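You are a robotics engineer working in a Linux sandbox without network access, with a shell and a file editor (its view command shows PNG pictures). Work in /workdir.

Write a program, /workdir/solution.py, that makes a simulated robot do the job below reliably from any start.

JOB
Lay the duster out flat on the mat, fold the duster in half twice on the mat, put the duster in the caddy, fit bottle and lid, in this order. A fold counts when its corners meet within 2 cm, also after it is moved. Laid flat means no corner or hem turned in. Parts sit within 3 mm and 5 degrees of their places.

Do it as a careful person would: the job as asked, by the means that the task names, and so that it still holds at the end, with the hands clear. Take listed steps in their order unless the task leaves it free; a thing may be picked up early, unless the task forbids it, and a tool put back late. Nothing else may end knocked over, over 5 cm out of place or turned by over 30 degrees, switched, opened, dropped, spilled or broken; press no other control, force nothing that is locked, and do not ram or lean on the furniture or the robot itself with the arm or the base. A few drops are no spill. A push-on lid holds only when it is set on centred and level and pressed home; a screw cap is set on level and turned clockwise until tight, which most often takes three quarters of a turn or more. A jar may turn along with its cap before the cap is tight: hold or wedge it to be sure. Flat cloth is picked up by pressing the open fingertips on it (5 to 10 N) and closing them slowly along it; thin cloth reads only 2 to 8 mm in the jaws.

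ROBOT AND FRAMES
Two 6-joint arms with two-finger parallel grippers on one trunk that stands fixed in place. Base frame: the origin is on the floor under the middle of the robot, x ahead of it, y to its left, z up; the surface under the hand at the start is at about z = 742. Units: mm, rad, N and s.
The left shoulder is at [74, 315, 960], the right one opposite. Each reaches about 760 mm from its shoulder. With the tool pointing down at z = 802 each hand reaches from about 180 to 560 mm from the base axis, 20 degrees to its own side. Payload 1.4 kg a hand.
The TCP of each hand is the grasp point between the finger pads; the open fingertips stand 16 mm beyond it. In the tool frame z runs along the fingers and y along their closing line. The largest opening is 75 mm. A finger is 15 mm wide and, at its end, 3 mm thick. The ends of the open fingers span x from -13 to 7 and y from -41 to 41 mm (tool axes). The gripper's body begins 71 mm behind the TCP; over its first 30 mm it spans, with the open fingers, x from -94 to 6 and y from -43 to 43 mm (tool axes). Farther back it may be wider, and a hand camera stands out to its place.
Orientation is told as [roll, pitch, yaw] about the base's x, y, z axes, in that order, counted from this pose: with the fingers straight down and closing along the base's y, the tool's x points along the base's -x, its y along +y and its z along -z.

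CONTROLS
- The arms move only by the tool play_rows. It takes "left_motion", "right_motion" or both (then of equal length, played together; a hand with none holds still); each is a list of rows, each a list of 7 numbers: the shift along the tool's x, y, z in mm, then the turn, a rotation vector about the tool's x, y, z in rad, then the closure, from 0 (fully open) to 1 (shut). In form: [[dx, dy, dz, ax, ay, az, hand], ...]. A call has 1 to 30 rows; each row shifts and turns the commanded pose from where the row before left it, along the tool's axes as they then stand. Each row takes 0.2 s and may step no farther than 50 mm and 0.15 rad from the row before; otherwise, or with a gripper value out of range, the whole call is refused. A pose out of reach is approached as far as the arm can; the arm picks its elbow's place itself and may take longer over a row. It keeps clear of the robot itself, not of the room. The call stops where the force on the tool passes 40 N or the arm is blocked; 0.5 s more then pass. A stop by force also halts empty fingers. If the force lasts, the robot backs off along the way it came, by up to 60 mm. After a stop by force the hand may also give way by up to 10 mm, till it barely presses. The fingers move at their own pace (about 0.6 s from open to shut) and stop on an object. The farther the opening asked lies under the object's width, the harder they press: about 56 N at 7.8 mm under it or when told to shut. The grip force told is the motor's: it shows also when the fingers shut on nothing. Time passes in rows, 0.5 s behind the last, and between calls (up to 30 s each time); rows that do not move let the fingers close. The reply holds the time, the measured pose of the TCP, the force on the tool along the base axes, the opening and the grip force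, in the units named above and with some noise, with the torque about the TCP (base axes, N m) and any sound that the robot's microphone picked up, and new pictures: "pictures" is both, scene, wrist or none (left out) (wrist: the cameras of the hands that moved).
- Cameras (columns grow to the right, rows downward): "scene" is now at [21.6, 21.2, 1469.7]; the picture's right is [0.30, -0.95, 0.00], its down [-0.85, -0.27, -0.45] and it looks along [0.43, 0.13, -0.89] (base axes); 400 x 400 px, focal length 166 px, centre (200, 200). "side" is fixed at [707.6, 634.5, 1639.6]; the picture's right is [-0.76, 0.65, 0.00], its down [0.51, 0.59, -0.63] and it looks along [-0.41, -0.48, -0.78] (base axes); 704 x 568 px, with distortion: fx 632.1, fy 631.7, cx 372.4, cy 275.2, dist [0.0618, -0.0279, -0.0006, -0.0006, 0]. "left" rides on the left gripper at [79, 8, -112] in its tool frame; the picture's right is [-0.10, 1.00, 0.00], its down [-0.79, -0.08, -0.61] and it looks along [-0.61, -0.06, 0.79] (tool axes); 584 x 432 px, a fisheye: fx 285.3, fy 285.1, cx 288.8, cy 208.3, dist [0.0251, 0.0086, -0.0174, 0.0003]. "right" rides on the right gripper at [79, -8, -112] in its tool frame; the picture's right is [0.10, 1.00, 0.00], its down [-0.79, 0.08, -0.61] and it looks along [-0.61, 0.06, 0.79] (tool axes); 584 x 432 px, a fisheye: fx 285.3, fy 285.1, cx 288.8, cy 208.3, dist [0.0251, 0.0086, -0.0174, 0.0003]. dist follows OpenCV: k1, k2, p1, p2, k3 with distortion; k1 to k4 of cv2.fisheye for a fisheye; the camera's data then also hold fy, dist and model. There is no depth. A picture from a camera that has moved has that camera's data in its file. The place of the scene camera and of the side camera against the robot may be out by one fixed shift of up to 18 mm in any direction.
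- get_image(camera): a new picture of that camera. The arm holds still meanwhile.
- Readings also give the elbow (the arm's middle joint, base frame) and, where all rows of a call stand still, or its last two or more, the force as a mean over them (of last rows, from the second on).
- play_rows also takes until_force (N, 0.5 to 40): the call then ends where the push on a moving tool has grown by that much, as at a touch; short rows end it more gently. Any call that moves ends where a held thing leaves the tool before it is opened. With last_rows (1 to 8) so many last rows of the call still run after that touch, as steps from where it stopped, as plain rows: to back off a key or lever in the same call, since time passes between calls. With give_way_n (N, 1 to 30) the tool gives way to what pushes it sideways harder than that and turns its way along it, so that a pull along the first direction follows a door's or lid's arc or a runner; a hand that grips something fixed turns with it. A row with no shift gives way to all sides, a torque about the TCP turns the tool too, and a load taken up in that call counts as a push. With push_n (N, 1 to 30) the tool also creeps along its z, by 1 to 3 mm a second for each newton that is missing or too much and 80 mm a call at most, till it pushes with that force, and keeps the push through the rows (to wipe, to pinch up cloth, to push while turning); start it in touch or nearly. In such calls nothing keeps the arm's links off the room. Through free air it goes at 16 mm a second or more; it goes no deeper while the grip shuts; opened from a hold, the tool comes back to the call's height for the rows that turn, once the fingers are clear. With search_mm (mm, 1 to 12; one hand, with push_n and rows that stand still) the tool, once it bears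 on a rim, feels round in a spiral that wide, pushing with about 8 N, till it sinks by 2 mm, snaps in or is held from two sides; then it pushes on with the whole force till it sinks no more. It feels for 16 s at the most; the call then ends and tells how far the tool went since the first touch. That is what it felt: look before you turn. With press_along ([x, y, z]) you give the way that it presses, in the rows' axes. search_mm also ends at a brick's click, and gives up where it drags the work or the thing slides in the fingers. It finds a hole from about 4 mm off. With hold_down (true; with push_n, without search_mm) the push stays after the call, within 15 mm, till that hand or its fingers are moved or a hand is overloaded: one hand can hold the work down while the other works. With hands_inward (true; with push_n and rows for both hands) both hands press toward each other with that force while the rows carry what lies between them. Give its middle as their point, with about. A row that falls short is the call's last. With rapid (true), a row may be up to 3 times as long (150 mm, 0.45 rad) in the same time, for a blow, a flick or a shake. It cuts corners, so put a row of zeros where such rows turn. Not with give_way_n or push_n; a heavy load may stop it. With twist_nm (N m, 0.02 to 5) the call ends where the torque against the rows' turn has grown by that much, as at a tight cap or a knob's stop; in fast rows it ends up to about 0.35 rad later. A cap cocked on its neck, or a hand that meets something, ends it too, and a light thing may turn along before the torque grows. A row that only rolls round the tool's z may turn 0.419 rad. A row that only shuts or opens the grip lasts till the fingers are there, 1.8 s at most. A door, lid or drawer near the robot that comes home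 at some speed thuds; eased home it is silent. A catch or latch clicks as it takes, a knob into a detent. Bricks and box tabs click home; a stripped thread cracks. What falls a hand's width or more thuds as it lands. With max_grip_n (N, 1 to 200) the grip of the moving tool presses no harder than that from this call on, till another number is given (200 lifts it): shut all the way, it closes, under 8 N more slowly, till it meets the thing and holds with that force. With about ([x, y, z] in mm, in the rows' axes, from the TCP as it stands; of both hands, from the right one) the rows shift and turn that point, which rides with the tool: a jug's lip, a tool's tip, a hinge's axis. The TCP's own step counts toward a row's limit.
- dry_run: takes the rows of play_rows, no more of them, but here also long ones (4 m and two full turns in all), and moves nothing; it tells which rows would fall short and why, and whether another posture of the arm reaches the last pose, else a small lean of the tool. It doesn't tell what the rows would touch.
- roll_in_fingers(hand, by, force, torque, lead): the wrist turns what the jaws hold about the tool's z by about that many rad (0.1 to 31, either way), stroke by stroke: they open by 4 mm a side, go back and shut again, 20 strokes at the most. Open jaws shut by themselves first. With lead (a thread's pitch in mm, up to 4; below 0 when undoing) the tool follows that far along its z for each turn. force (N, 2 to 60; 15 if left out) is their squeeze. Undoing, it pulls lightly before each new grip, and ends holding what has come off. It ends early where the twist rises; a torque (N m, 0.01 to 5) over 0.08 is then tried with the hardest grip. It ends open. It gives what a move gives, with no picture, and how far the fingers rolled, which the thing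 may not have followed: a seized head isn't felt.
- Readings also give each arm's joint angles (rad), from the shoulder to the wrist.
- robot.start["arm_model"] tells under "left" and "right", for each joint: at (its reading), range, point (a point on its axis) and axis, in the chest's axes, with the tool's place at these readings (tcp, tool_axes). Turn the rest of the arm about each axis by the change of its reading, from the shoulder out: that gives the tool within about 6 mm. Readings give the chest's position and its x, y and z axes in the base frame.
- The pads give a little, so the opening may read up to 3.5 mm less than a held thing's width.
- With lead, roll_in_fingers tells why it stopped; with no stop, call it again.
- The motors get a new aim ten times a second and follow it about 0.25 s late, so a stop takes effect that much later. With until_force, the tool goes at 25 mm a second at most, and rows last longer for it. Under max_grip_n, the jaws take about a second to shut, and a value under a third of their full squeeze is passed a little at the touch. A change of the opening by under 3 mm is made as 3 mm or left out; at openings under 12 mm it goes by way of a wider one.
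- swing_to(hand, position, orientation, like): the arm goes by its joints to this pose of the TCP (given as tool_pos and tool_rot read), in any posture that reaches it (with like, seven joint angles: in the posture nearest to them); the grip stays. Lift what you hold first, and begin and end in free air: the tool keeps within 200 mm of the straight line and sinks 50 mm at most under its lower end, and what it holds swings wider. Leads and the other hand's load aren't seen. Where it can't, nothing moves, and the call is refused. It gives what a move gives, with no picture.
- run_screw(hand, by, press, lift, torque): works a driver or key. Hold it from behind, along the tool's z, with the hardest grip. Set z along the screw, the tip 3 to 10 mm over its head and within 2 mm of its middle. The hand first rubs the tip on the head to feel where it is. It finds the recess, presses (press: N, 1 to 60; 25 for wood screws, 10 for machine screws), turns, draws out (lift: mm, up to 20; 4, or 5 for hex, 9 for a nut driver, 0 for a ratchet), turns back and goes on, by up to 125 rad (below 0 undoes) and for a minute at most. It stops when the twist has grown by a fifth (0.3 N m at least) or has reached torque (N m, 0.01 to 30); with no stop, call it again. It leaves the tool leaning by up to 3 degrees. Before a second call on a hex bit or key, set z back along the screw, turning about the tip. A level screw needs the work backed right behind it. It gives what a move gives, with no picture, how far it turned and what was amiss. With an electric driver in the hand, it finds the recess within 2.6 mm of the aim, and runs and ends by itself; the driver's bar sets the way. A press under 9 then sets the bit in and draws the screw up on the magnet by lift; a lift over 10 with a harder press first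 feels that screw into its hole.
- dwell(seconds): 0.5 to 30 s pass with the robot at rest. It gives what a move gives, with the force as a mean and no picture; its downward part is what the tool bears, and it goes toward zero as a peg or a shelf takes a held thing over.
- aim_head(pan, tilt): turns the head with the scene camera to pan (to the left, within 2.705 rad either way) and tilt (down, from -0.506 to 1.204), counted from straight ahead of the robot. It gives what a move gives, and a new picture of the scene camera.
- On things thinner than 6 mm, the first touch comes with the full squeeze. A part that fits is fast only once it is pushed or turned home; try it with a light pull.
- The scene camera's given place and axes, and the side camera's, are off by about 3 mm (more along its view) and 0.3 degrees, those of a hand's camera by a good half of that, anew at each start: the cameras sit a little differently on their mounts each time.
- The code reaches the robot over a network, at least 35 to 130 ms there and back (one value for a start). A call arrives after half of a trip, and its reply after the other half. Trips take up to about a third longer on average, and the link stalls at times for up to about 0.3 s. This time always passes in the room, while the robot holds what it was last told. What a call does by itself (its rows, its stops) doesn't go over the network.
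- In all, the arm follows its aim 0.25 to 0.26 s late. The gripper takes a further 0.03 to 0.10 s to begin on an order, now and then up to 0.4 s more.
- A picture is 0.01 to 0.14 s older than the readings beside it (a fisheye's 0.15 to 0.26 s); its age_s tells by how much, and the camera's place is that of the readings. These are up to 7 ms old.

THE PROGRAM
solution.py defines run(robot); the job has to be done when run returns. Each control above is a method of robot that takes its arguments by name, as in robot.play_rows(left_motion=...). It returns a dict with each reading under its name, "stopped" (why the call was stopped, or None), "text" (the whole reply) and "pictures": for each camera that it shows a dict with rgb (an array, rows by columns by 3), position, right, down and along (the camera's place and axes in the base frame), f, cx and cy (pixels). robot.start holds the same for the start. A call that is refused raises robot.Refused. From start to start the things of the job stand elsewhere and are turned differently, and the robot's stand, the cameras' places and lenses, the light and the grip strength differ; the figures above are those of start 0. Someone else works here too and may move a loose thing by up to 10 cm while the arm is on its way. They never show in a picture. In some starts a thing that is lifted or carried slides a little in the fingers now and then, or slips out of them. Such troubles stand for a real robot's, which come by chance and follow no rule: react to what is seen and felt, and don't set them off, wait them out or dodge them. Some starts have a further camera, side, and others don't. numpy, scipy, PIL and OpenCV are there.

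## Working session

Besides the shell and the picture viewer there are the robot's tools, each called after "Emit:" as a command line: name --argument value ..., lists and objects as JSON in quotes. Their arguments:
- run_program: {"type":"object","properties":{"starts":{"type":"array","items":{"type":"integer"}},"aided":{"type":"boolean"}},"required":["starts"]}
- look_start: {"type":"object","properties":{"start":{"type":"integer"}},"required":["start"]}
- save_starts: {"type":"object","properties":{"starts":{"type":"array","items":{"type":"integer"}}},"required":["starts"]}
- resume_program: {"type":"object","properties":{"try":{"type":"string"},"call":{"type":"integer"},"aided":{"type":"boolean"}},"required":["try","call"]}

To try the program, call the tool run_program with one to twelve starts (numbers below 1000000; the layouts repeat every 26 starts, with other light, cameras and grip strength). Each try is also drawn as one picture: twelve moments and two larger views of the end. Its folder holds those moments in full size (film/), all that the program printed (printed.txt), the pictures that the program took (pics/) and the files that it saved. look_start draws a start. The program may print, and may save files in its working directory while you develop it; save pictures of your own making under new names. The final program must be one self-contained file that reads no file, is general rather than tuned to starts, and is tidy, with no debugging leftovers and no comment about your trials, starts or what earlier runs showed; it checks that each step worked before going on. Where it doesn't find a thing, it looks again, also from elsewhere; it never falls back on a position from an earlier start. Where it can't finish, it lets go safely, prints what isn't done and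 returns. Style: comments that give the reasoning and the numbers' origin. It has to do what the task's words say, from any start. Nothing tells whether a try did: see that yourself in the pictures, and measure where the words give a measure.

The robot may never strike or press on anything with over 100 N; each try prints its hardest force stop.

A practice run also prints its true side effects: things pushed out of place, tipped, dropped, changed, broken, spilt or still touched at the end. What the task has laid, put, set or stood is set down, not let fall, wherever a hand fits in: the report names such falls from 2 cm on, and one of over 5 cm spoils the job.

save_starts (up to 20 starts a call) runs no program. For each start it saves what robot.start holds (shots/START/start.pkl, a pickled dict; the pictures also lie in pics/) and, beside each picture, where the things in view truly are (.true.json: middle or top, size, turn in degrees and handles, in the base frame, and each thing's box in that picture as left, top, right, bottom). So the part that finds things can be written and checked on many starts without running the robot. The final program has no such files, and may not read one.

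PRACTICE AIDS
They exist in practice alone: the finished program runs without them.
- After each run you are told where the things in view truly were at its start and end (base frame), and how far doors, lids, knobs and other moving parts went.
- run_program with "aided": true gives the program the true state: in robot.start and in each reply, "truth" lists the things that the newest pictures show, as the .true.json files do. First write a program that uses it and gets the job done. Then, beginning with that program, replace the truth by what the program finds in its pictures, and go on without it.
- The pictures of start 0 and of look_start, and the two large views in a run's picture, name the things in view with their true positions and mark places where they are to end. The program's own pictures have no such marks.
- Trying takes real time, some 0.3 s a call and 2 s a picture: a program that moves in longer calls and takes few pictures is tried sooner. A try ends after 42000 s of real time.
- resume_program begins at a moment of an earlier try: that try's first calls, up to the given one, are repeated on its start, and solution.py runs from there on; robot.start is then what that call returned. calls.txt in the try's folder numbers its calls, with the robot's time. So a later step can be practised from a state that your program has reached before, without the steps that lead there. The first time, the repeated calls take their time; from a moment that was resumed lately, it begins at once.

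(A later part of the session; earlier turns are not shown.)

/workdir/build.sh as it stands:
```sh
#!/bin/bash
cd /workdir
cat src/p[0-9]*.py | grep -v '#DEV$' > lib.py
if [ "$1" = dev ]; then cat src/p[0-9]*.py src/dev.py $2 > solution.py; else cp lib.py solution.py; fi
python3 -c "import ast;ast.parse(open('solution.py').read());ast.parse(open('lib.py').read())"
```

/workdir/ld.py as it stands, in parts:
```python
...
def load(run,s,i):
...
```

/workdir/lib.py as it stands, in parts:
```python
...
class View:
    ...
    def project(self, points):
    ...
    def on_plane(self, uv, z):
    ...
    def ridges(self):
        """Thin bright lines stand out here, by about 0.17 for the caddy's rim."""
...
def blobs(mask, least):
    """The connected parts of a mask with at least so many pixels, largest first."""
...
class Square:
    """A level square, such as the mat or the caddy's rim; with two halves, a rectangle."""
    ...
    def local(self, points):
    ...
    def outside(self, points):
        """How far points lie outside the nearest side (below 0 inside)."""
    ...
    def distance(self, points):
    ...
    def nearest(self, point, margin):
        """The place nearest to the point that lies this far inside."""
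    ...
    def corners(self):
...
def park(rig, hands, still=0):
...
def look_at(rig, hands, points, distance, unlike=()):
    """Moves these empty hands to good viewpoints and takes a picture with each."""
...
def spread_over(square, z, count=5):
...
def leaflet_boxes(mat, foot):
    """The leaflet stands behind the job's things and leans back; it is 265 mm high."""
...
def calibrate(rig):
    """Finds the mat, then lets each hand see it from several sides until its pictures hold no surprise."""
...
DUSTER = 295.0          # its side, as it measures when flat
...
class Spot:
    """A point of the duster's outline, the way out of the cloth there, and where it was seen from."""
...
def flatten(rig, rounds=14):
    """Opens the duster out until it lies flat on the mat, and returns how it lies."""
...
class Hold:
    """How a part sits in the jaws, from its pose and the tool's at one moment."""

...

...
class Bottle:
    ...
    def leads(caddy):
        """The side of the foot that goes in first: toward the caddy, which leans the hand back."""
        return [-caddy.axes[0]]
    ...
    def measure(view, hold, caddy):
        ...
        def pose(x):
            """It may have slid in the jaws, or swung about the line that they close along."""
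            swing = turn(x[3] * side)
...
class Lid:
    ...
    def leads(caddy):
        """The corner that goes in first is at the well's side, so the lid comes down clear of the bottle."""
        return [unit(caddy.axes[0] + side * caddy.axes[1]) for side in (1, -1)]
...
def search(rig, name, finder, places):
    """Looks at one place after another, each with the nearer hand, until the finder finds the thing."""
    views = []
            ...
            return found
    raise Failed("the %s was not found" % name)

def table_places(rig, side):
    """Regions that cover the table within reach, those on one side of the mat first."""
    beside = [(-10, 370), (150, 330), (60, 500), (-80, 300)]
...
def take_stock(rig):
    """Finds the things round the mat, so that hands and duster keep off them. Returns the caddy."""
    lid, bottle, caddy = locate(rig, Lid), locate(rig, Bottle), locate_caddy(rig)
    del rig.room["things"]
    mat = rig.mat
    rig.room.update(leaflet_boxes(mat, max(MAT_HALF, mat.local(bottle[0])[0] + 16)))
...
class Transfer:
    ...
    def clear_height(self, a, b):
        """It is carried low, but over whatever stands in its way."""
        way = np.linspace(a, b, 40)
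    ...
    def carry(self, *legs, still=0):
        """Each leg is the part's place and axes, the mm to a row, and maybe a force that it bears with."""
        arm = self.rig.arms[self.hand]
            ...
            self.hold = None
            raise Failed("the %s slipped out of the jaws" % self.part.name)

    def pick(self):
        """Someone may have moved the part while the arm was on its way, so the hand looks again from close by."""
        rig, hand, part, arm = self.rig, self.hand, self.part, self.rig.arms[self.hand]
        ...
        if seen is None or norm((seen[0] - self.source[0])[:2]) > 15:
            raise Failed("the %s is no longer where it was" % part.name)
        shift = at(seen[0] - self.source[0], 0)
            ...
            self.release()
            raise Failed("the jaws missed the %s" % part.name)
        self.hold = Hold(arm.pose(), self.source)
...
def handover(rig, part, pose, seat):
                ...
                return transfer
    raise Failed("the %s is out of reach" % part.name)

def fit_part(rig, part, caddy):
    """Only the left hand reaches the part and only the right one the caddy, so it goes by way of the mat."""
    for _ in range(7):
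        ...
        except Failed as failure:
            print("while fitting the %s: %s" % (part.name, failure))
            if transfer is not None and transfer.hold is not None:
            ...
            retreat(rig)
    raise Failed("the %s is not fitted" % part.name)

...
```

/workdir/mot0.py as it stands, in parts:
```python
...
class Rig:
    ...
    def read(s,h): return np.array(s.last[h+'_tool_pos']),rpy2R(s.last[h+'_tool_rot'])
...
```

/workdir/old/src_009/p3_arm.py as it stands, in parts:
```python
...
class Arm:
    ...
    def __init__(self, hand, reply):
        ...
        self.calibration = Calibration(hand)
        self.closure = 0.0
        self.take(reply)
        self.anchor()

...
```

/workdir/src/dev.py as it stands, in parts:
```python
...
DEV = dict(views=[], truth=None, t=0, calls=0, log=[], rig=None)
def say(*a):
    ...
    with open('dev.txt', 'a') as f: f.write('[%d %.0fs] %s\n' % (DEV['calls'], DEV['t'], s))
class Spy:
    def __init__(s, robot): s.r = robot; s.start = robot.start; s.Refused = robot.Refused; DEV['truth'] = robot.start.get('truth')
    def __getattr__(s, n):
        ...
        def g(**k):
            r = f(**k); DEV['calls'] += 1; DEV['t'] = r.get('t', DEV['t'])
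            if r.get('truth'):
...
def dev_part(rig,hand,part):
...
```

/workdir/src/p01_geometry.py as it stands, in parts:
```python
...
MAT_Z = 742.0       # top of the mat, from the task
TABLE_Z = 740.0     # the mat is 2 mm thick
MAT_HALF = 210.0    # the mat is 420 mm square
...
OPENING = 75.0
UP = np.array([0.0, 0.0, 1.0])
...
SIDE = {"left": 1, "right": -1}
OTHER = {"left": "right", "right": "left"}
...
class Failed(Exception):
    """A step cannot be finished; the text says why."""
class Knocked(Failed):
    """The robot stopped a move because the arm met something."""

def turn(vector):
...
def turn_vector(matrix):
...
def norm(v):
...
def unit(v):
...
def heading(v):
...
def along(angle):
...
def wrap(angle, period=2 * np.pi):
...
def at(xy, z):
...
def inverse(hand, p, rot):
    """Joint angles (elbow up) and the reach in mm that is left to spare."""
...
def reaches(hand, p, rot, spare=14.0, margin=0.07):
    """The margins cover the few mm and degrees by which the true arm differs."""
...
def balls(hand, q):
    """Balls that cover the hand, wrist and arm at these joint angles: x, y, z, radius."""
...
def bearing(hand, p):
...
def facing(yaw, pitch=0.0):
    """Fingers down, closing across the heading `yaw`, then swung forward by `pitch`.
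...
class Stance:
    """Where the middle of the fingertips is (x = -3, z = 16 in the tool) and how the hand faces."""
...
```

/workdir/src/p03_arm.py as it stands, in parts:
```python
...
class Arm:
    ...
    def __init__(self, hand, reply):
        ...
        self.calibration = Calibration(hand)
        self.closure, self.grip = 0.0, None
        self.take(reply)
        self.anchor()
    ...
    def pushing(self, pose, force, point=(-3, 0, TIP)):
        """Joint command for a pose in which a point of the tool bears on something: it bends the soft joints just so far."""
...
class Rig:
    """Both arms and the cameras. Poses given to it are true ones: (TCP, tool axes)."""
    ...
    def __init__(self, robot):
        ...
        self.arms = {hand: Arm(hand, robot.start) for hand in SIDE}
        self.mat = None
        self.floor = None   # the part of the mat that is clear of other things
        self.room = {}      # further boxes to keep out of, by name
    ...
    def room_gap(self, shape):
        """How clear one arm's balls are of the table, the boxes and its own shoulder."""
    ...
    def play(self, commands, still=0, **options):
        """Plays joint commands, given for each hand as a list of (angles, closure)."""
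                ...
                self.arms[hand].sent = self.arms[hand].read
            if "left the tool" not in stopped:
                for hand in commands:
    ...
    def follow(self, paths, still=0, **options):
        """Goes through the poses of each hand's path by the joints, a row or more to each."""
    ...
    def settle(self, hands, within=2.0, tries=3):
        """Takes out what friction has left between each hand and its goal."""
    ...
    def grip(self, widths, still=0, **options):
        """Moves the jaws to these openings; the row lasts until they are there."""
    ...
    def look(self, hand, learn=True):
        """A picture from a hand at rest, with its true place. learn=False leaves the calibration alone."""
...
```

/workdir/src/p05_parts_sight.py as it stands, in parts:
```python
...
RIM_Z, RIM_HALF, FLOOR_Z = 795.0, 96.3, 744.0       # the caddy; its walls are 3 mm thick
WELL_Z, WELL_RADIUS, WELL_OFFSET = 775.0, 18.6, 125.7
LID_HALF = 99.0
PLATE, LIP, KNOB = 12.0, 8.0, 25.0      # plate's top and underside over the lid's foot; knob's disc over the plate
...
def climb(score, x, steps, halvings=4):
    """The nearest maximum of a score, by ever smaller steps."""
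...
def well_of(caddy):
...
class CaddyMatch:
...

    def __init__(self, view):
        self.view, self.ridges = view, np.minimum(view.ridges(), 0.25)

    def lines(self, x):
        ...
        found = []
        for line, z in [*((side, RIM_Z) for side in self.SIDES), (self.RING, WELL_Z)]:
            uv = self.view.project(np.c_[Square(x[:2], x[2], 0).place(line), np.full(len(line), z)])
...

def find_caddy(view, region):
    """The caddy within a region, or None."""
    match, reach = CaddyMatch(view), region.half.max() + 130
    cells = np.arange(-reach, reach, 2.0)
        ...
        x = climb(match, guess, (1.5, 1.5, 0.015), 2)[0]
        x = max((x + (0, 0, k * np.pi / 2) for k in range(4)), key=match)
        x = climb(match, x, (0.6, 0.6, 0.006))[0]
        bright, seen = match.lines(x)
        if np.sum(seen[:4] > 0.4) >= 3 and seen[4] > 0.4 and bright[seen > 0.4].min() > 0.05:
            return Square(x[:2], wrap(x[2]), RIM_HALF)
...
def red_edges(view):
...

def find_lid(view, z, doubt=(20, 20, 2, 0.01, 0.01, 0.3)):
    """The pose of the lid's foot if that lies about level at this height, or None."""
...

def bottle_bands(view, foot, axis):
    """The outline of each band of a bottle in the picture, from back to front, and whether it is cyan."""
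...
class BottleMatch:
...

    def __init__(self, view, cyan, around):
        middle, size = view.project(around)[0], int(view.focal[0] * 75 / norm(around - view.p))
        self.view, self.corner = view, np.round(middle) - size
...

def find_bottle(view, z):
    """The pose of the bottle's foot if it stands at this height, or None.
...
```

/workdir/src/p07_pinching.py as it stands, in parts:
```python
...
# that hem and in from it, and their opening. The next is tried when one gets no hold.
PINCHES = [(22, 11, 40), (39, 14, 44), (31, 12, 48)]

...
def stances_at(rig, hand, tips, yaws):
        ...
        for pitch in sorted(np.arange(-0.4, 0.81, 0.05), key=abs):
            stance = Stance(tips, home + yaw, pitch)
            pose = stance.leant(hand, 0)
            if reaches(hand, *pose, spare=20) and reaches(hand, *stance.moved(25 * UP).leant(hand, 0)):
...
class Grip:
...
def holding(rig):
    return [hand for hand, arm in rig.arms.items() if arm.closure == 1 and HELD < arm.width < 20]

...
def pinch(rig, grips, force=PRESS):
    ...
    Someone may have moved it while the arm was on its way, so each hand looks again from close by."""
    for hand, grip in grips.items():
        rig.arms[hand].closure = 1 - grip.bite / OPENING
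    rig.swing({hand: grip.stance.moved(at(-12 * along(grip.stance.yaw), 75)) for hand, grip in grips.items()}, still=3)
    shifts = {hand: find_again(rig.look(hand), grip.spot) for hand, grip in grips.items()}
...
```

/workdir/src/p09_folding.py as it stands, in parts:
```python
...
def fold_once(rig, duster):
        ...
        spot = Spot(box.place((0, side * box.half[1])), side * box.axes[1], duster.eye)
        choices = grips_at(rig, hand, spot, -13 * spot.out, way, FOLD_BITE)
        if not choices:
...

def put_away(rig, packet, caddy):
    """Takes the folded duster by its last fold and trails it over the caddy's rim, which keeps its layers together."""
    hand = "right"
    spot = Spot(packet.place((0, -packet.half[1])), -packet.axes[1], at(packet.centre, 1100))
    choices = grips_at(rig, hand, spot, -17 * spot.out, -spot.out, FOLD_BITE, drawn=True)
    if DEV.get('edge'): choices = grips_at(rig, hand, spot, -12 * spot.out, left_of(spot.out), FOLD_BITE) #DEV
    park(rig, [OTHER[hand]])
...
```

View /workdir/v/a.png

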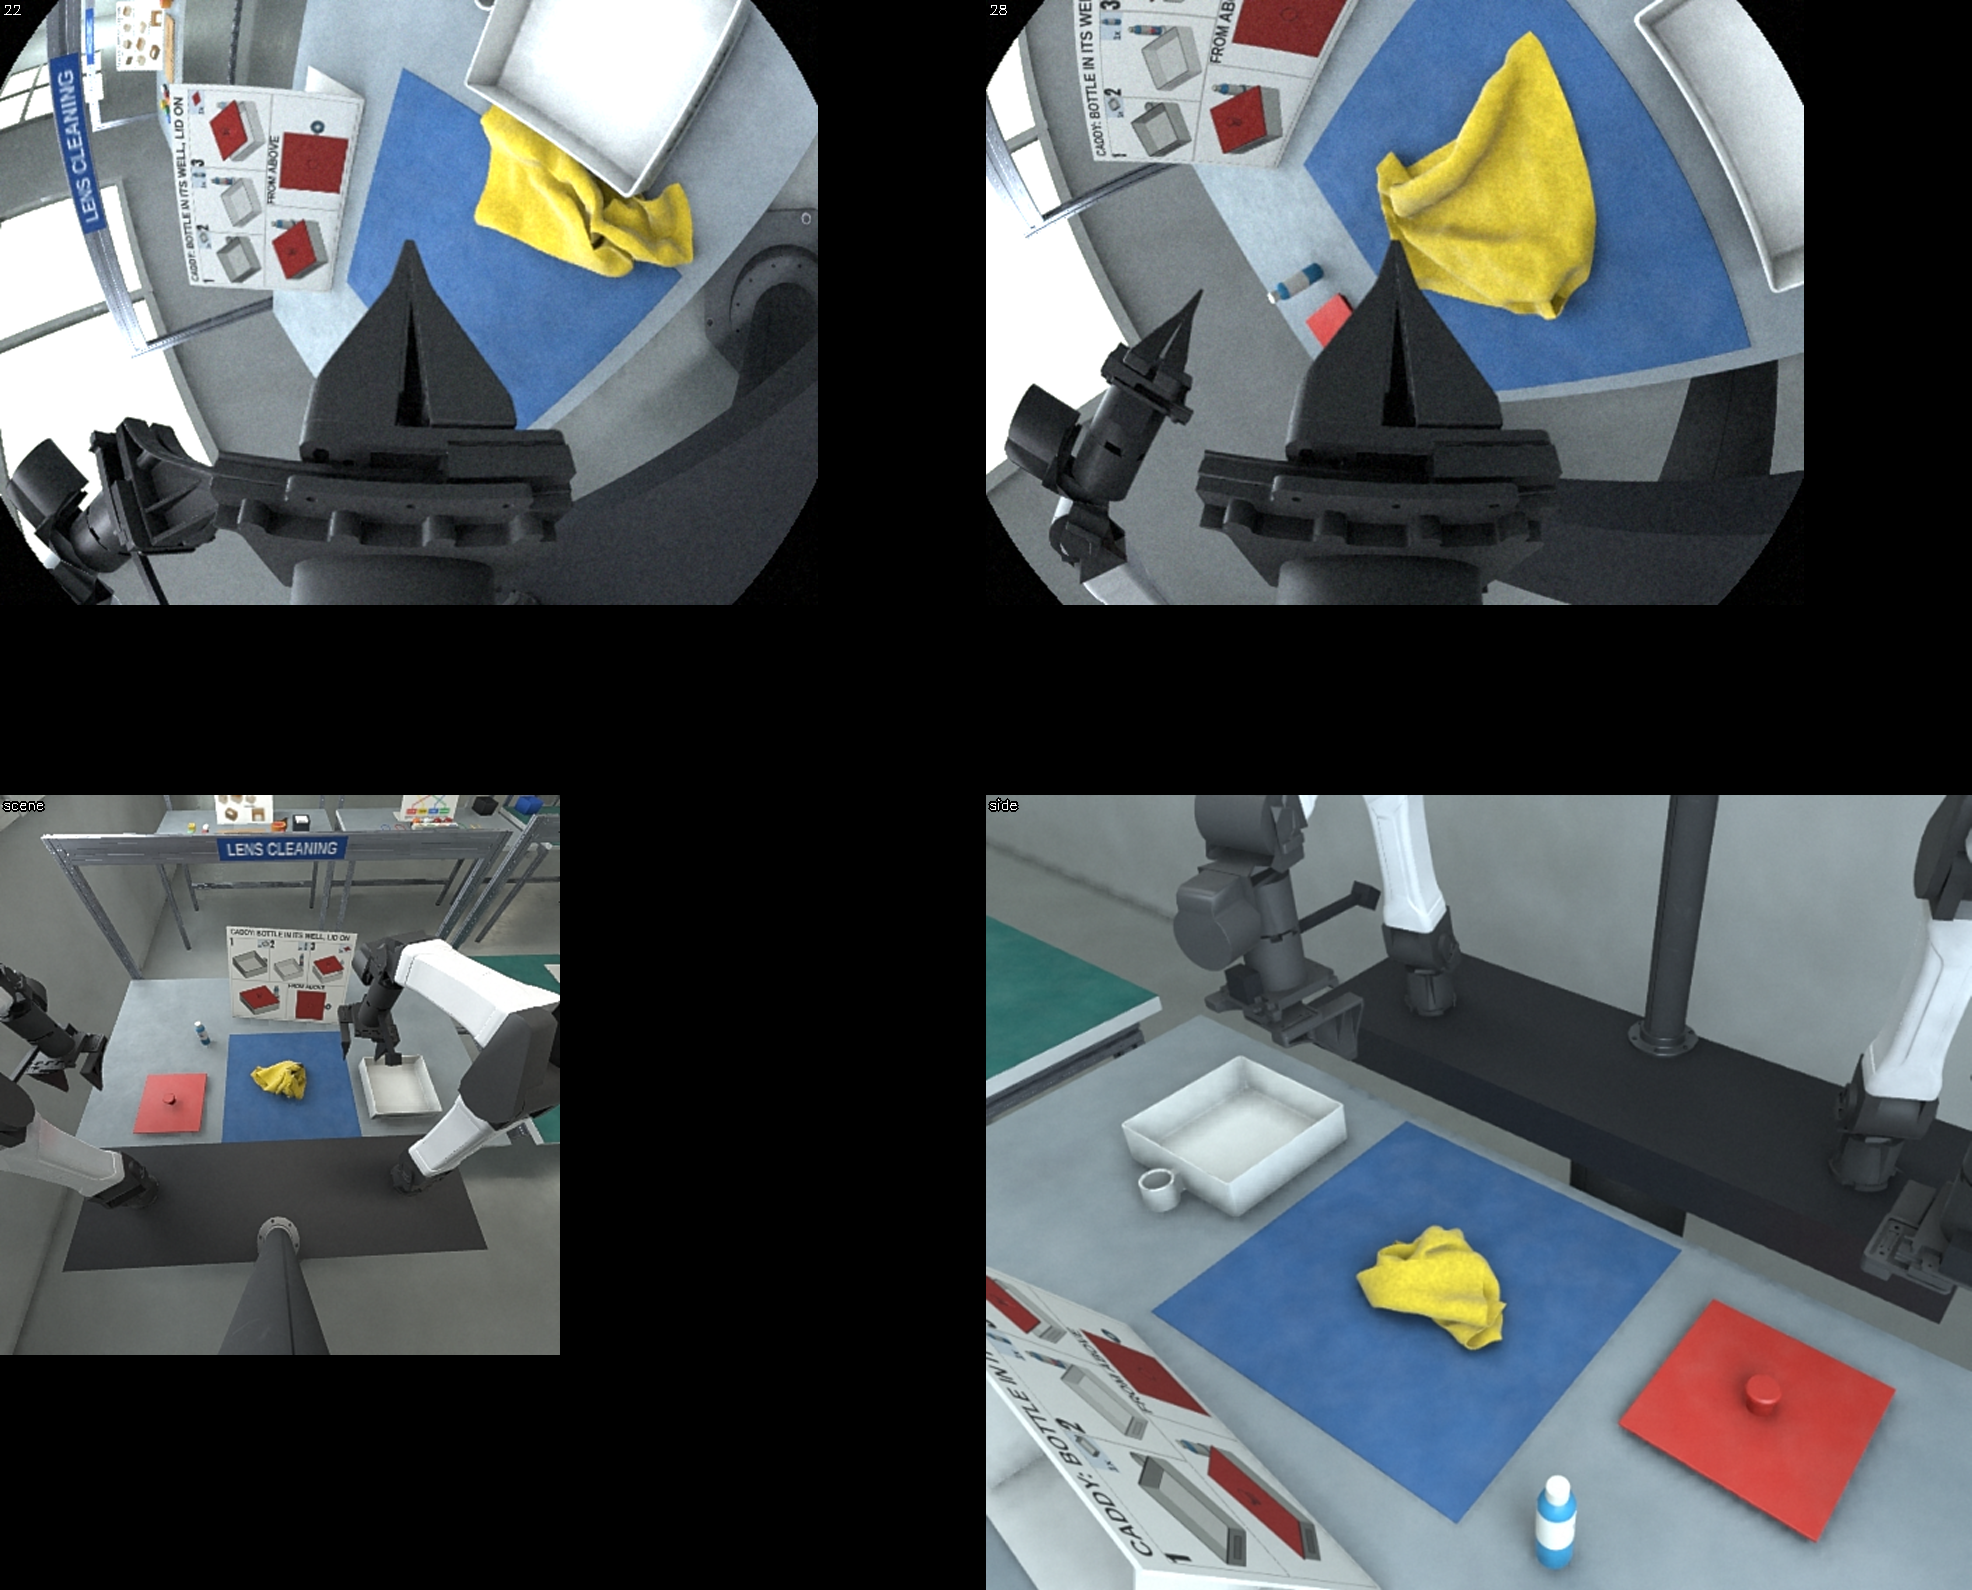

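```bash
cd /workdir && grep -h "in hand" runs/010_*/dev.txt | awk '{$1="";$2="";print}' | sort | uniq | awk 'NR%6==0' | head -14; cd src && python3 - <<'E'
p='p05_parts_sight.py'; s=open(p).read()
s=s.replace('''    def __init__(self, view):
        self.view, self.ridges = view, np.minimum(view.ridges(), 0.25)
''','''    def __init__(self, view, ring=True):
        self.view, self.ring, self.ridges = view, ring, np.minimum(view.ridges(), 0.25)
''').replace('''for line, z in [*((side, RIM_Z) for side in self.SIDES), (self.RING, WELL_Z)]:''','''for line, z in [(side, RIM_Z) for side in self.SIDES] + [(self.RING, WELL_Z)] * self.ring:''')
s=s.replace('''def find_caddy(view, region):
    """The caddy within a region, or None."""
    match, reach = CaddyMatch(view), region.half.max() + 130''','''def find_caddy(view, region, known=None):
    """The caddy within a region, or None. Once it is known which side has the well, the bottle may hide that."""
    match, reach = CaddyMatch(view, ring=known is None), region.half.max() + 130''')
s=s.replace('''        x = max((x + (0, 0, k * np.pi / 2) for k in range(4)), key=match)
''','''        turns = [x + (0, 0, k * np.pi / 2) for k in range(4)]
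        x = max(turns, key=match if known is None else lambda x: np.cos(x[2] - known.yaw))
''').replace("and seen[4] > 0.4 and","and np.all(seen[4:] > 0.4) and")
a=s.index('def find_lid('); b=s.index('def bottle_bands(')
s=s[:a]+'''def lid_near(view, pose, doubt):
    """The pose of a lid that lies close to the given one, or None."""
    return next(filter(None, (fit_lid(view, uv, *pose, np.array(doubt)) for uv, _ in red_edges(view))), None)


def find_lid(view):
    """The pose of the lid's foot, or None. It mostly lies level on the table, but may have come to rest on the caddy."""
    loose = 20, 20, 25, 0.25, 0.25, 0.3
    for z, doubt in ((TABLE_Z + 1, (20, 20, 2, 0.01, 0.01, 0.3)), (RIM_Z - LIP, loose), (765, loose)):
        for uv, normal in red_edges(view):
            points = view.on_plane(uv, z + PLATE)[:, :2]
            way = view.on_plane(uv + np.c_[-normal[:, 1], normal[:, 0]], z + PLATE)[:, :2] - points
            frame = Square((0, 0), np.angle(np.sum(np.exp(4j * np.arctan2(way[:, 1], way[:, 0])))) / 4, 0)
            low, high = np.percentile(frame.local(points), [2, 98], axis=0)
            # Where a side is hidden, only the opposite one tells the middle.
            for x in (low[0] + LID_HALF, high[0] - LID_HALF):
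                for y in (low[1] + LID_HALF, high[1] - LID_HALF):
                    lid = fit_lid(view, uv, at(frame.place((x, y)), z), turn(frame.yaw * UP), np.array(doubt))
                    if lid is not None and TABLE_Z - 8 < lid[0][2] < 850 and lid[1][2, 2] > 0.8:
                        return lid
    return None


'''+s[b:]
a=s.index('def find_bottle(')
s=s[:a]+'''def lying(middle, angle):
    """The pose of a bottle that lies with its middle here and its cap toward this heading."""
    rot = turn(angle * UP) @ turn([0, np.pi / 2, 0])
    return at(middle, MAT_Z + 15) - 52 * rot[:, 2], rot


def find_bottle(view):
    """The pose of the bottle's foot, or None. It mostly stands, but may have fallen over.

    Each cyan patch is tried as its shoulder and as its foot."""
    cyan, best = view.cyan(), (0.5, None)
    patches = [np.argwhere(part).mean(0)[::-1] for part in blobs((cyan > 0.5) & ~view.covered, 25)[:8]]
    for patch in patches:
        for height in (82, 16):
            foot = at(view.on_plane(patch, TABLE_Z + 1 + height)[0], TABLE_Z + 1)
            if norm(foot - view.p) < 800:
                match = BottleMatch(view, cyan, foot + 52 * UP)
                xy, value = climb(lambda xy: match(at(xy, foot[2])), foot[:2], (4, 4))
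                best = max(best, (value, (at(xy, foot[2]), np.eye(3))), key=lambda b: b[0])
    for patch in patches[:3] if best[0] < 0.75 else []:
        base = view.on_plane(patch, MAT_Z + 15)[0]
        if norm(base - view.p) < 800:
            match = BottleMatch(view, cyan, base, 110)

            def score(x):
                foot, rot = lying(x[:2], x[2])
                return match(foot, rot[:, 2])

            first = max((np.r_[base[:2] + 36 * along(angle), angle] for angle in np.arange(0, 2 * np.pi, 0.2)), key=score)
            x, value = climb(score, first, (3, 3, 0.08))
            best = max(best, (value - 0.05, lying(x[:2], x[2])), key=lambda b: b[0])
    return best[1]
'''
s=s.replace('''    def __init__(self, view, cyan, around):
        middle, size = view.project(around)[0], int(view.focal[0] * 75 / norm(around - view.p))''','''    def __init__(self, view, cyan, around, reach=75):
        middle, size = view.project(around)[0], int(view.focal[0] * reach / norm(around - view.p))''')
open(p,'w').write(s)

p='p03_arm.py'; s=open(p).read()
s=s.replace('''            if "left the tool" not in stopped:''','''            if "left the tool" not in stopped or any(self.arms[hand].grip is None for hand in commands):''')
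s=s.replace('''        self.closure, self.grip = 0.0, None
''','''        self.closure = 0.0
        self.grip = None    # how it pinches the duster, while it does
''')
s=s.replace('"""The robot stopped a move because the arm met something."""','"""The robot stopped a move because the arm met something or lost its load."""')
open(p,'w').write(s)
p='p01_geometry.py'; s=open(p).read()
s=s.replace('"""The robot stopped a move because the arm met something."""','"""The robot stopped a move because the arm met something or lost its load."""')
open(p,'w').write(s)

p='p07_pinching.py'; s=open(p).read()
s=s.replace("PINCHES = [(22, 11, 40), (39, 14, 44), (31, 12, 48)]","PINCHES = [(23, 14, 40), (39, 16, 44), (31, 14, 48)]")
s=s.replace('''            stance = Stance(tips, home + yaw, pitch)
            pose''','''            # A swung hand stands on one edge of its fingers, which should be the one at this place.
            edge = at(5 * np.clip(pitch / 0.15, -1, 1) * along(home + yaw), 6 * abs(np.sin(pitch)))
            stance = Stance(tips + edge, home + yaw, pitch)
            pose''')
s=s.replace('''    for hand, grip in grips.items():
        rig.arms[hand].grip = grip
    return [hand''','''    return [hand''').replace('''        rig.arms[hand].closure = 1 - grip.bite / OPENING
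''','''        rig.arms[hand].closure, rig.arms[hand].grip = 1 - grip.bite / OPENING, grip
''')
open(p,'w').write(s)
p='p09_folding.py'; s=open(p).read()
s=s.replace("-13 * spot.out","-15 * spot.out").replace("-12 * spot.out","-15 * spot.out")
open(p,'w').write(s)
p='dev.py'; s=open(p).read()
s=s.replace("            r = f(**k); DEV['calls']","            if DEV['t'] > DEV.get('limit', 1e9): raise TimeUp()\n            r = f(**k); DEV['calls']").replace("class Spy:","class TimeUp(BaseException): pass\nclass Spy:")
open(p,'w').write(s)
E
cat > p10_parts_work.py <<'E'


# ----------------------------------------------------------------------------
# Handling the bottle and the lid. A part's pose is that of the middle of its foot.
# ----------------------------------------------------------------------------

class Hold:
    """How a part sits in the jaws, from its pose and the tool's at one moment."""

    def __init__(self, tool, part):
        self.offset, self.axes = tool[1].T @ (part[0] - tool[0]), tool[1].T @ part[1]

    def part(self, tool):
        return tool[0] + tool[1] @ self.offset, tool[1] @ self.axes

    def tool(self, p, rot):
        return p - rot @ self.axes.T @ self.offset, rot @ self.axes.T


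class Bottle:
    name = "bottle"
    grip_height, width, squeeze = 68.0, 32.0, 25.0     # by its body; gently, as it may be thin plastic
    radius, step = 16.0, 0.15                          # round, so any turn will do
    rim, hover, tilt, shy, dip, press = WELL_Z, 35.0, 0.24, 4.0, 5.0, 6.0
    find = staticmethod(find_bottle)

    @staticmethod
    def find_near(view, pose):
        return find_bottle(view)

    @staticmethod
    def boxes(p, rot):
        axis = rot[:, 2]
        return {"bottle": (Square(p + 52 * axis, heading(axis), (20 + 34 * norm(axis[:2]), 20)), p[2] + 18 + 88 * axis[2])}

    @staticmethod
    def seat(caddy):
        return at(well_of(caddy), FLOOR_Z), turn(caddy.yaw * UP)

    @staticmethod
    def leads(caddy):
        """The side of the foot that goes in first: toward the caddy, which leans the hand back."""
        return [-caddy.axes[0]]

    @staticmethod
    def in_hand(view, pose):
        """It may have slid in the jaws, or swung about the line that they close along."""
        (p, rot), side = pose, view.tool[1][:, 1]
        ahead, match = np.cross(side, UP), BottleMatch(view, view.cyan(), p + 40 * rot[:, 2])

        def moved(x):
            swing = turn(x[3] * side)
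            return view.tool[0] + swing @ (p - view.tool[0]) + x[0] * ahead + x[1] * side + x[2] * UP, swing @ rot

        x, value = climb(lambda x: match(moved(x)[0], moved(x)[1][:, 2]) - 0.002 * norm(x * (0, 0, 1, 60)),
                         np.zeros(4), (1.5, 1.5, 1.5, 0.02))
        say('in hand', x * (1, 1, 1, 57), value) #DEV
        return moved(x) if value > 0.45 else pose

    @staticmethod
    def caddy_under(view, pose, caddy):
        """The caddy as the picture shows it past the bottle; so bottle and well are measured alike."""
        hidden = view.covered.astype(np.uint8)
        for hull, _ in bottle_bands(view, pose[0], pose[1][:, 2]):
            cv2.fillConvexPoly(hidden, np.round(hull).astype(np.int32), 1)
        view.covered = cv2.dilate(hidden, np.ones((9, 9))) > 0
        lines = CaddyMatch(view)
        first = max((np.r_[caddy.centre + (a, b), caddy.yaw] for a in range(-8, 9) for b in range(-8, 9)), key=lines)
        place, value = climb(lambda xy: lines(np.r_[xy, caddy.yaw]), first[:2], (0.5, 0.5), 3)
        say('well', place - caddy.centre, value) #DEV
        if value < 0.12:    # a third of what its rims give
            raise Failed("the caddy is no longer where it was")
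        return Square(place, caddy.yaw, RIM_HALF)

    @staticmethod
    def is_home(view, caddy):
        """The well hides its foot, so its shoulder tells: over the well, and not as high as if it stood on the rim."""
        foot = Bottle.seat(caddy)[0]
        match = BottleMatch(view, view.cyan(), foot + 60 * UP)
        low, high = (climb(lambda xy: match(at(foot[:2] + xy, z)) - 0.01 * norm(xy), (0, 0), (3, 3), 3)
                     for z in (FLOOR_Z, WELL_Z))
        say('home', *low, *high) #DEV
        return low[1] > max(0.3, high[1]) and norm(low[0]) < 10


class Lid:
    name = "lid"
    grip_height, width, squeeze = PLATE + KNOB, 33.0, 200.0     # by the disc of its knob
    radius, step = 140.0, np.pi / 2
    rim, hover, tilt, shy, dip, press = RIM_Z, 65.0, 0.055, 8.0, 2.0, 18.0
    find = staticmethod(find_lid)

    @staticmethod
    def find_near(view, pose):
        return lid_near(view, pose, (20, 20, 2, 0.01, 0.01, 0.3))

    @staticmethod
    def boxes(p, rot):
        top = p[2] + 140 * norm(rot[:2, 2])
        return {"lid": (Square(p, heading(rot[:, 0]), LID_HALF), top + PLATE + 2), "knob": (Square(p, 0, 17), p[2] + 42)}

    @staticmethod
    def seat(caddy):
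        return at(caddy.centre, RIM_Z - LIP), turn(caddy.yaw * UP)

    @staticmethod
    def leads(caddy):
        """The corner that goes in first is at the well's side, so the lid comes down clear of the bottle."""
        return [unit(caddy.axes[0] + side * caddy.axes[1]) for side in (1, -1)]

    @staticmethod
    def in_hand(view, pose):
        lid = lid_near(view, pose, (4, 4, 3, 0.05, 0.05, 0.05)) or pose
        say('in hand', lid[0] - pose[0], 57 * turn_vector(lid[1] @ pose[1].T)) #DEV
        return lid

    @staticmethod
    def caddy_under(view, pose, caddy):
        return caddy    # the lid hides it

    @staticmethod
    def is_home(view, caddy):
        """A lip that rests on the rim lifts the lid by 8 mm, or tilts it by 2.4 degrees and lifts it by 4."""
        foot = Lid.seat(caddy)[0]
        lid = lid_near(view, Lid.seat(caddy), (20, 20, 6, 0.04, 0.04, 0.3))
        say('home', *((lid[0] - foot, 57 * lid[1][:2, 2]) if lid else ())) #DEV
        return lid is not None and norm((lid[0] - foot)[:2]) < 20 and abs(lid[0][2] - foot[2]) < 3.5 and norm(lid[1][:2, 2]) < 0.02


def search(rig, name, finder, places):
    """Looks at one place after another, each with the nearer hand, until the finder finds the thing."""
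    views = []
    for place in places:
        hand = "left" if place.centre[1] > 0 else "right"
        park(rig, [OTHER[hand]])
        try:
            views += look_at(rig, [hand], spread_over(place, 770), 220 + 1.2 * place.half.max(), unlike=views[-2:])
        except Knocked:
            raise
        except Failed:
            continue
        found = finder(views[-1], place)
        if found is not None:
            return found
    raise Failed("the %s was not found" % name)


def table_places(rig, side):
    """Regions that cover the table within reach, those on one side of the mat first."""
    beside = [(-10, 370), (150, 330), (60, 500), (-80, 300)]
    places = [(x, side * y) for x, y in beside] + [(0, 100), (0, -100)] + [(x, -side * y) for x, y in beside]
    return [Square(rig.mat.place(place), rig.mat.yaw, 160) for place in places]


def note_caddy(rig, caddy):
    rig.caddy = caddy
    rig.room["caddy"] = Square(caddy.centre, caddy.yaw, RIM_HALF + 3), RIM_Z + 2
    rig.room["well"] = Square(well_of(caddy), caddy.yaw, 21), WELL_Z + 2


def locate_caddy(rig):
    """First where it was last seen, then anywhere on the table."""
    known = rig.caddy
    places = [Square(known.centre, 0, 130)] * 2 if known else []
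    note_caddy(rig, search(rig, "caddy", lambda view, place: find_caddy(view, place, known), places + table_places(rig, -1)))


def locate(rig, part):
    """The part's pose: first where it was last seen or let go of, then anywhere on the table."""
    last = rig.room.get(part.name)
    places = [Square(last[0].centre, 0, part.radius + more) for more in (50, 130)] if last else []
    side = 1 if last is None or last[0].centre[1] > 0 else -1
    p, rot = search(rig, part.name, lambda view, _: part.find(view), places + table_places(rig, side))
    if stands(p, rot):
        p[2] = MAT_Z if rig.mat.outside(p) < 0 else TABLE_Z
    rig.room.update(part.boxes(p, rot))
    return p, rot


def stands(p, rot):
    return p[2] < MAT_Z + 6 and rot[2, 2] > 0.99


def take_stock(rig):
    """Finds the things round the mat, so that hands and duster keep off them."""
    locate(rig, Lid)
    bottle = rig.mat.local(locate(rig, Bottle)[0])
    locate_caddy(rig)
    del rig.room["things"]
    mat = rig.mat
    rig.room.update(leaflet_boxes(mat, max(MAT_HALF, bottle[0] + 16)))
    # The lid may lie partly on the mat, and the duster could sweep the bottle over.
    left = np.clip(min(mat.local(rig.room["lid"][0].corners())[:, 1].min() - 8, bottle[1] - 45), DUSTER / 2, MAT_HALF)
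    rig.floor = Square(mat.place((0, (left - MAT_HALF) / 2)), mat.yaw, (MAT_HALF, (left + MAT_HALF) / 2))


def backed(pose, distance):
    return pose[0] - distance * pose[1][:, 2], pose[1]


class Transfer:
    """One hand's way of taking a part from one pose to another; `grasp` is None if there is none."""

    def __init__(self, rig, hand, part, source, target):
        self.rig, self.hand, self.part, self.source = rig, hand, part, source
        self.own = {name: rig.room.pop(name) for name in part.boxes(*source) if name in rig.room}
        self.height = self.clear_height(source[0], target[0])
        self.grasp, self.target = self.plan(target)
        rig.room.update(self.own)
        self.hold = None

    def clear_height(self, a, b):
        """It is carried low, but over whatever stands in its way."""
        way = np.linspace(a, b, 40)
        tops = [top for name, (box, top) in self.rig.room.items()
                if "leaflet" not in name and box.distance(way).min() < self.part.radius + 15]
        return max([MAT_Z] + tops) + 18 + 0.06 * self.part.radius

    def grasps(self):
        """Poses of the tool at the part, those with the least forward swing first."""
        p, rot = self.source
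        axis = rot[:, 2]
        point = p + self.part.grip_height * axis
        if axis[2] < 0.5:   # a bottle on its side; the fingertips stay clear of the table
            return [(point + 4 * UP, facing(heading(axis) + back, pitch))
                    for pitch in sorted(np.arange(-0.8, 0.81, 0.1), key=abs) for back in (0, np.pi)]
        lean, home = turn(np.cross(UP, axis)), bearing(self.hand, p)
        return [(point, lean @ facing(home + yaw, pitch))
                for pitch in np.arange(0, 1.3, 0.05) for yaw in sorted(np.arange(-0.9, 0.91, 0.15), key=abs)]

    def workable(self, pose, rise):
        return all(reaches(self.hand, *other, spare=22) for other in (pose, (pose[0] + rise * UP, pose[1]), backed(pose, 80))) \
            and self.rig.room_gap(balls(self.hand, inverse(self.hand, *pose)[0])) > 0

    def plan(self, target):
        """The first grasp with which the hand can also set the part at the target, turned in one of the ways it fits."""
        def twist(pose):
            return abs(wrap(heading(pose[1][:, 1]) - np.pi / 2 - bearing(self.hand, pose[0])))

        rise = max(self.height, self.part.rim + 35) - target[0][2]
        for grasp in self.grasps():
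            if self.workable(grasp, max(self.height - self.source[0][2], 20)):
                hold = Hold(grasp, self.source)
                ends = [hold.tool(target[0], turn(angle * UP) @ target[1]) for angle in np.arange(0, 6.28, self.part.step)]
                for end in sorted(ends, key=twist):
                    if (twist(end) < 0.9 or self.source[1][2, 2] < 0.5) and self.workable(end, rise):
                        return grasp, hold.part(end)
        return None, None

    def carry(self, *legs, still=0):
        """Each leg is the part's place and axes, the mm to a row, and maybe a force that it bears with."""
        arm = self.rig.arms[self.hand]
        (p, rot), commands = self.hold.part(arm.goal), []
        for to_p, to_rot, step, *force in legs:
            spin = turn_vector(to_rot @ rot.T)
            count = int(np.ceil(max(norm(to_p - p) / step, norm(spin) / np.clip(step / 100, 0.03, 0.1), 1)))
            for share in np.arange(1, count + 1) / count:
                pose = self.hold.tool(p + share * (to_p - p), turn(share * spin) @ rot)
                commands.append((arm.pushing(pose, sum(force, np.zeros(3)), self.hold.offset), arm.closure))
            p, rot = to_p, to_rot
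        try:
            self.rig.play({self.hand: commands}, still)
        finally:
            lost = arm.width < self.part.width - 12
            if lost:
                self.rig.room.update(self.part.boxes(at(self.hold.part(arm.pose())[0], MAT_Z), np.eye(3)))
                self.hold = None
        if lost:
            raise Failed("the %s slipped out of the jaws" % self.part.name)

    def pick(self):
        """Someone may have moved the part while the arm was on its way, so the hand looks again from close by."""
        rig, hand, part, arm = self.rig, self.hand, self.part, self.rig.arms[self.hand]
        park(rig, [OTHER[hand]])
        arm.closure, arm.grip = 0.0, None
        rig.swing({hand: backed(self.grasp, 80)}, still=3)
        seen = part.find_near(rig.look(hand), self.source)
        if seen is None or norm((seen[0] - self.source[0])[:2]) > 20 or seen[1][:, 2] @ self.source[1][:, 2] < 0.95:
            raise Failed("the %s is no longer where it was" % part.name)
        shift = at(seen[0] - self.source[0], 0)
        grasp, self.source = (self.grasp[0] + shift, self.grasp[1]), (self.source[0] + shift, seen[1])
        rig.follow({hand: [backed(grasp, distance) for distance in (60, 40, 22, 10, 0)]}, still=1)
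        rig.settle([hand], within=1.0, tries=2)
        rig.grip({hand: part.width + 10})
        rig.grip({hand: 0}, still=1, max_grip_n=part.squeeze)
        say('picked', part.name, hand, shift, arm.width, 'pitch', float(np.arccos(-grasp[1][2, 2]))) #DEV
        if abs(arm.width - part.width) > 10:
            self.release()
            raise Failed("the jaws missed the %s" % part.name)
        self.hold = Hold(arm.pose(), self.source)
        for name in self.own:
            del rig.room[name]

    def bring(self, p, rot, low):
        """Up, across and down to this height over a place; there a picture shows how the part now sits in the jaws."""
        here, axes = self.hold.part(self.rig.arms[self.hand].goal)
        height = max(self.clear_height(here, p), here[2] + 15 * (self.source[0][2] > MAT_Z + 6), low)
        self.carry((at(here, height), axes, 18), (at(p, height), rot, 35), (at(p, low), rot, 18), still=2)
        view = self.rig.look(self.hand, learn=False)
        self.hold = Hold(view.tool, self.part.in_hand(view, self.hold.part(view.tool)))
        return view

    def release(self):
        rig, hand = self.rig, self.hand
        rig.grip({hand: self.part.width + 8}, still=1, max_grip_n=200)
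        self.hold = None
        rig.grip({hand: self.part.width + 28})
        rig.follow({hand: [backed(rig.arms[hand].goal, distance) for distance in (10, 25, 50, 80)]}, still=2)

    def set_down(self, p, rot):
        self.bring(p, rot, p[2] + 18)
        self.carry((p + 8 * UP, rot, 6), still=1)
        self.rig.settle([self.hand], tries=1)
        self.carry((p - 4 * UP, rot, 3), still=1)    # the soft arm takes up the 4 mm
        self.rig.room.update(self.part.boxes(p, rot))
        self.release()

    def fit(self):
        """Fits the part, and tells whether it sits in its place.

        The arm is good to 3 mm and the gap is about 1 mm. So the part goes in tilted and short of
        its place, slides 8 mm (about 1 N on the soft wrist) against the wall at its low side, and is righted."""
        rig, hand, part, arm = self.rig, self.hand, self.part, self.rig.arms[self.hand]
        rot = self.target[1]
        for attempt in range(3):
            view = self.bring(part.seat(rig.caddy)[0], rot, part.rim + part.hover)
            note_caddy(rig, part.caddy_under(view, self.hold.part(view.tool), rig.caddy))
            p, leads = part.seat(rig.caddy)[0], part.leads(rig.caddy)
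            lead = at(leads[np.random.default_rng().integers(len(leads))], 0)
            tilted, mouth = turn(part.tilt * np.cross(UP, lead)) @ rot, at(p, part.rim)
            short, low = mouth - part.shy * lead, -part.dip * UP
            self.carry((short + 14 * UP, tilted, 15), still=1)
            rig.settle([hand], within=1.0, tries=2)
            say('over', self.hold.part(arm.pose())[0] - short) #DEV
            self.carry((short + low, tilted, 3), still=1) #DEV
            say('dipped', self.hold.part(arm.pose())[0] - short) #DEV
            self.carry((short + low, tilted, 3), (mouth + 8 * lead + low - UP, tilted, 2),
                       (mouth + 6 * lead + low - 4 * UP, rot, 2), (mouth - 18 * UP, rot, 3), still=2)
            say('eased', self.hold.part(arm.pose())[0] - mouth, arm.force) #DEV
            if self.hold.part(arm.pose())[0][2] > part.rim - 5:
                dev_part(rig, hand, part) #DEV
                continue
            self.carry((p, rot, 6), (p, rot, 6, -part.press / 2 * UP), (p, rot, 6, -part.press * UP), still=2)
            say('pressed', self.hold.part(arm.pose())[0] - p, arm.force, arm.width) #DEV
            self.carry((p, rot, 6), still=1)
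            dev_part(rig, hand, part) #DEV
            # The light caddy may have given way a little.
            note_caddy(rig, Square(rig.caddy.centre + (self.hold.part(arm.pose())[0] - p)[:2], rig.caddy.yaw, RIM_HALF))
            rig.room.update(part.boxes(*part.seat(rig.caddy)))
            self.release()
            return part.is_home(rig.look(hand), rig.caddy) or is_fitted(rig, part)
        self.set_down(*self.source)
        return False


def is_fitted(rig, part):
    views = look_at(rig, ["right"], spread_over(Square(part.seat(rig.caddy)[0], 0, part.radius + 20), 800), 300)
    return part.is_home(views[0], rig.caddy)


def staging(rig, part, pose):
    """A hand's way of standing the part on the mat, at a place from which the right one can fit it."""
    seat = part.seat(rig.caddy)
    places = [rig.floor.nearest((x, y), min(part.radius, LID_HALF) + 15) for x in range(300, 601, 50) for y in range(-100, 151, 50)]
    others = [box for name, (box, _) in rig.room.items() if name not in part.boxes(*pose)]
    for place in sorted({tuple(np.round(p)) for p in places}, key=lambda p: norm(np.subtract(p, (380, 0))))[:12]:
        if min(box.distance(place) for box in others) > part.radius + 10:
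            for hand in SIDE:
                transfer = Transfer(rig, hand, part, pose, (at(place, MAT_Z), seat[1]))
                if transfer.grasp is not None and Transfer(rig, "right", part, transfer.target, seat).grasp is not None:
                    return transfer
    raise Failed("the %s is out of reach" % part.name)


def fit_part(rig, part):
    """Only the left hand reaches the part and only the right one the caddy, so it goes by way of the mat."""
    for _ in range(10):
        transfer = None
        try:
            pose = locate(rig, part)
            if stands(*pose) and Transfer(rig, "right", part, pose, part.seat(rig.caddy)).grasp is not None:
                locate_caddy(rig)
                transfer = Transfer(rig, "right", part, pose, part.seat(rig.caddy))
            if transfer is None or transfer.grasp is None:
                transfer = staging(rig, part, pose)
                transfer.pick()
                transfer.set_down(*transfer.target)
            else:
                transfer.pick()
                if transfer.fit():
                    return
        except Failed as failure:
            print("while fitting the %s: %s" % (part.name, failure))
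            say('FAILED', failure) #DEV
            if transfer is not None and transfer.hold is not None:
                put_back(transfer)
            retreat(rig)
    raise Failed("the %s is not fitted" % part.name)


def put_back(transfer):
    try:
        transfer.set_down(*transfer.source)
    except Failed as failure:
        print("while putting the %s back: %s" % (transfer.part.name, failure))
E
python3 - <<'E'
p='p03_arm.py'; s=open(p).read()
s=s.replace("        self.mat = None\n","        self.mat = self.caddy = None\n")
open(p,'w').write(s)
p='p09_folding.py'; s=open(p).read()
s=s.replace("def put_away(rig, packet, caddy):","def put_away(rig, packet):").replace('''    hand = "right"
    spot = Spot(packet''','''    locate_caddy(rig)
    hand, caddy = "right", rig.caddy
    spot = Spot(packet''')
open(p,'w').write(s)
E
cat > p11_main.py <<'E'


def run(robot):
    rig = Rig(robot)
    calibrate(rig)
    take_stock(rig)
    put_away(rig, fold_again(rig, fold_once(rig, flatten(rig))))
    for part in (Bottle, Lid):
        fit_part(rig, part)
    park(rig, SIDE)
E
cd .. && ./build.sh && cat > t22.py <<'E'
from ld import *
import time,glob,sys
# finders on the look_at / pick views of a run
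for s in (0,2,11,12,15):
    n=len(glob.glob(f'runs/010_start{s}/views/*.png')); out=[]
    for i in range(20,min(n,48)):
        v=load('010',s,i)
        if not hasattr(v,'covered') or v.label not in('look_at','pick'): continue
        t=time.time(); b=find_bottle(v); l=find_lid(v); T=v.truth
        c0=Square(np.array(T['caddyT']['top'])+v.off,np.radians(T['caddyT']['yaw']+90),96.3); c=find_caddy(v,Square(c0.centre,0,130),c0) if norm(v.p[:2]-c0.centre)<250 else 0
        f=lambda a:np.round(a,1).tolist()
        print(s,i,v.label,'B',b and (f(b[0]+52*b[1][:,2]-v.off-T['polish bottle']['centre']),round(b[1][2,2]),T['polish bottle']['tilt']),'L',l and (f(l[0]+20*l[1][:,2]-v.off-T['caddy lid']['centre']),f(57*norm(l[1][:2,2])),T['caddy lid']['tilt']),'C',c and f(c.centre-c0.centre),'%.1f'%(time.time()-t)) if b or l or c is not 0 else 0
E
python3 t22.py 2>&1 | grep -v Warn | awk 'NR%2==0' | head -50
```

```text
  in hand [ 0. -0.6 -0.2 -1.6] 0.93
  in hand [ 0. 0.8 0.6 -1. ] 0.90
  in hand [ 0.4 0.2 -0.2 0. ] 0.93
  in hand [ 1.1 -1.5 -0.2] [-0.7 -0. 0. ]
  in hand [-0.2 0.4 -0.3] [0.3 0.1 0.1]
  in hand [-0.4 0.8 -0.2] [ 0.1 -0.1 -0. ]
  in hand [0.4 0. 0. 1.3] 0.94
0 22 look_at B None L ([-1.1, 0.2, 0.6], 0.2, 0) C 0 0.0
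0 24 look_at B None L ([0.9, -0.1, 1.2], 0.1, 0) C 0 0.0
0 26 pick B None L ([0.4, -0.0, -0.6], 0.1, 0) C None 0.4
0 31 look_at B None L ([-0.1, 0.2, -0.2], 2.7, 2) C None 0.6
0 39 look_at B None L ([0.3, -0.6, -1.6], 3.0, 2) C None 1.0
0 41 look_at B ([43.5, -24.4, -3.0], 1, 0) L ([-0.3, -0.2, -0.1], 2.6, 2) C None 0.8
0 43 look_at B None L ([-0.2, 0.2, -0.2], 2.7, 2) C None 0.6
2 25 look_at B ([0.5, 2.0, -1.0], 1, 0) L None C [-0.3, 0.8] 1.0
2 27 look_at B None L ([1.9, -1.0, -0.9], 0.3, 0) C 0 0.0
2 30 look_at B None L ([2.0, -0.3, -0.5], 0.3, 0) C 0 0.0
2 32 look_at B ([0.1, 0.0, 0.0], 0, 91) L ([0.8, -2.5, 1.0], 0.1, 0) C None 0.7
2 34 look_at B ([-1.2, 3.0, 0.0], 0, 91) L None C [-0.6, 0.2] 0.6
2 36 look_at B ([-0.0, 1.0, 0.0], 0, 91) L None C [-1.2, 0.4] 0.9
2 39 look_at B None L ([0.8, 0.1, 1.4], 0.2, 0) C 0 0.0
2 41 look_at B None L ([431.4, -473.8, 6.9], 15.0, 0) C 0 0.3
2 43 look_at B ([-0.2, 0.8, 0.0], 0, 91) L None C [-1.1, 0.5] 0.4
2 45 look_at B None L None C [-0.3, 2.2] 0.2
2 47 look_at B None L ([1.3, -0.4, -0.0], 0.3, 0) C 0 0.0
11 21 pick B ([99.0, -14.7, -39.0], 0, 0) L None C None 0.5
11 23 look_at B ([0.8, 0.9, -3.0], 1, 0) L None C [0.4, 0.4] 0.6
11 26 look_at B None L None C None 0.4
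11 30 look_at B None L ([-0.7, -0.3, 0.6], 0.2, 0) C 0 0.0
11 32 look_at B None L ([-0.3, 0.3, 1.3], 0.2, 0) C 0 0.0
11 34 look_at B ([0.5, 1.1, -3.0], 1, 0) L None C None 1.4
11 36 look_at B None L None C [0.3, 0.5] 0.3
11 39 look_at B None L ([335.0, -359.7, 39.8], 7.6, 0) C [0.2, 0.8] 0.4
11 41 look_at B ([0.1, 1.2, -3.0], 1, 0) L None C None 1.3
11 43 look_at B None L None C [-0.2, 0.3] 0.3
11 46 look_at B ([-0.1, 1.1, -3.0], 1, 0) L None C None 1.1
12 24 look_at B ([0.6, 0.6, -1.0], 1, 0) L ([363.1, -592.2, 45.3], 5.8, 0) C None 0.9
12 26 pick B ([0.8, 0.7, -1.0], 1, 0) L None C None 0.7
12 35 pick B None L ([-0.1, -1.0, -0.9], 0.3, 0) C 0 0.0
12 37 look_at B ([1.2, 0.2, -3.0], 1, 0) L None C [0.8, 0.4] 1.2
12 39 pick B None L ([0.3, -0.5, -0.4], 0.1, 0) C None 0.4
12 44 look_at B None L ([0.9, 0.4, -0.5], 2.4, 2) C None 0.5
15 25 look_at B ([-0.6, 0.8, -1.0], 1, 0) L ([345.0, -480.3, 34.8], 14.4, 0) C [0.8, 0.8] 1.0
15 35 look_at B ([0.3, 0.7, -1.0], 1, 0) L None C None 1.2
15 37 pick B ([1.0, 0.5, -1.0], 1, 0) L None C None 0.7
15 46 look_at B ([1.5, -0.1, -3.0], 1, 0) L ([349.7, -485.6, 35.5], 10.3, 0) C [0.3, 0.7] 0.6
```

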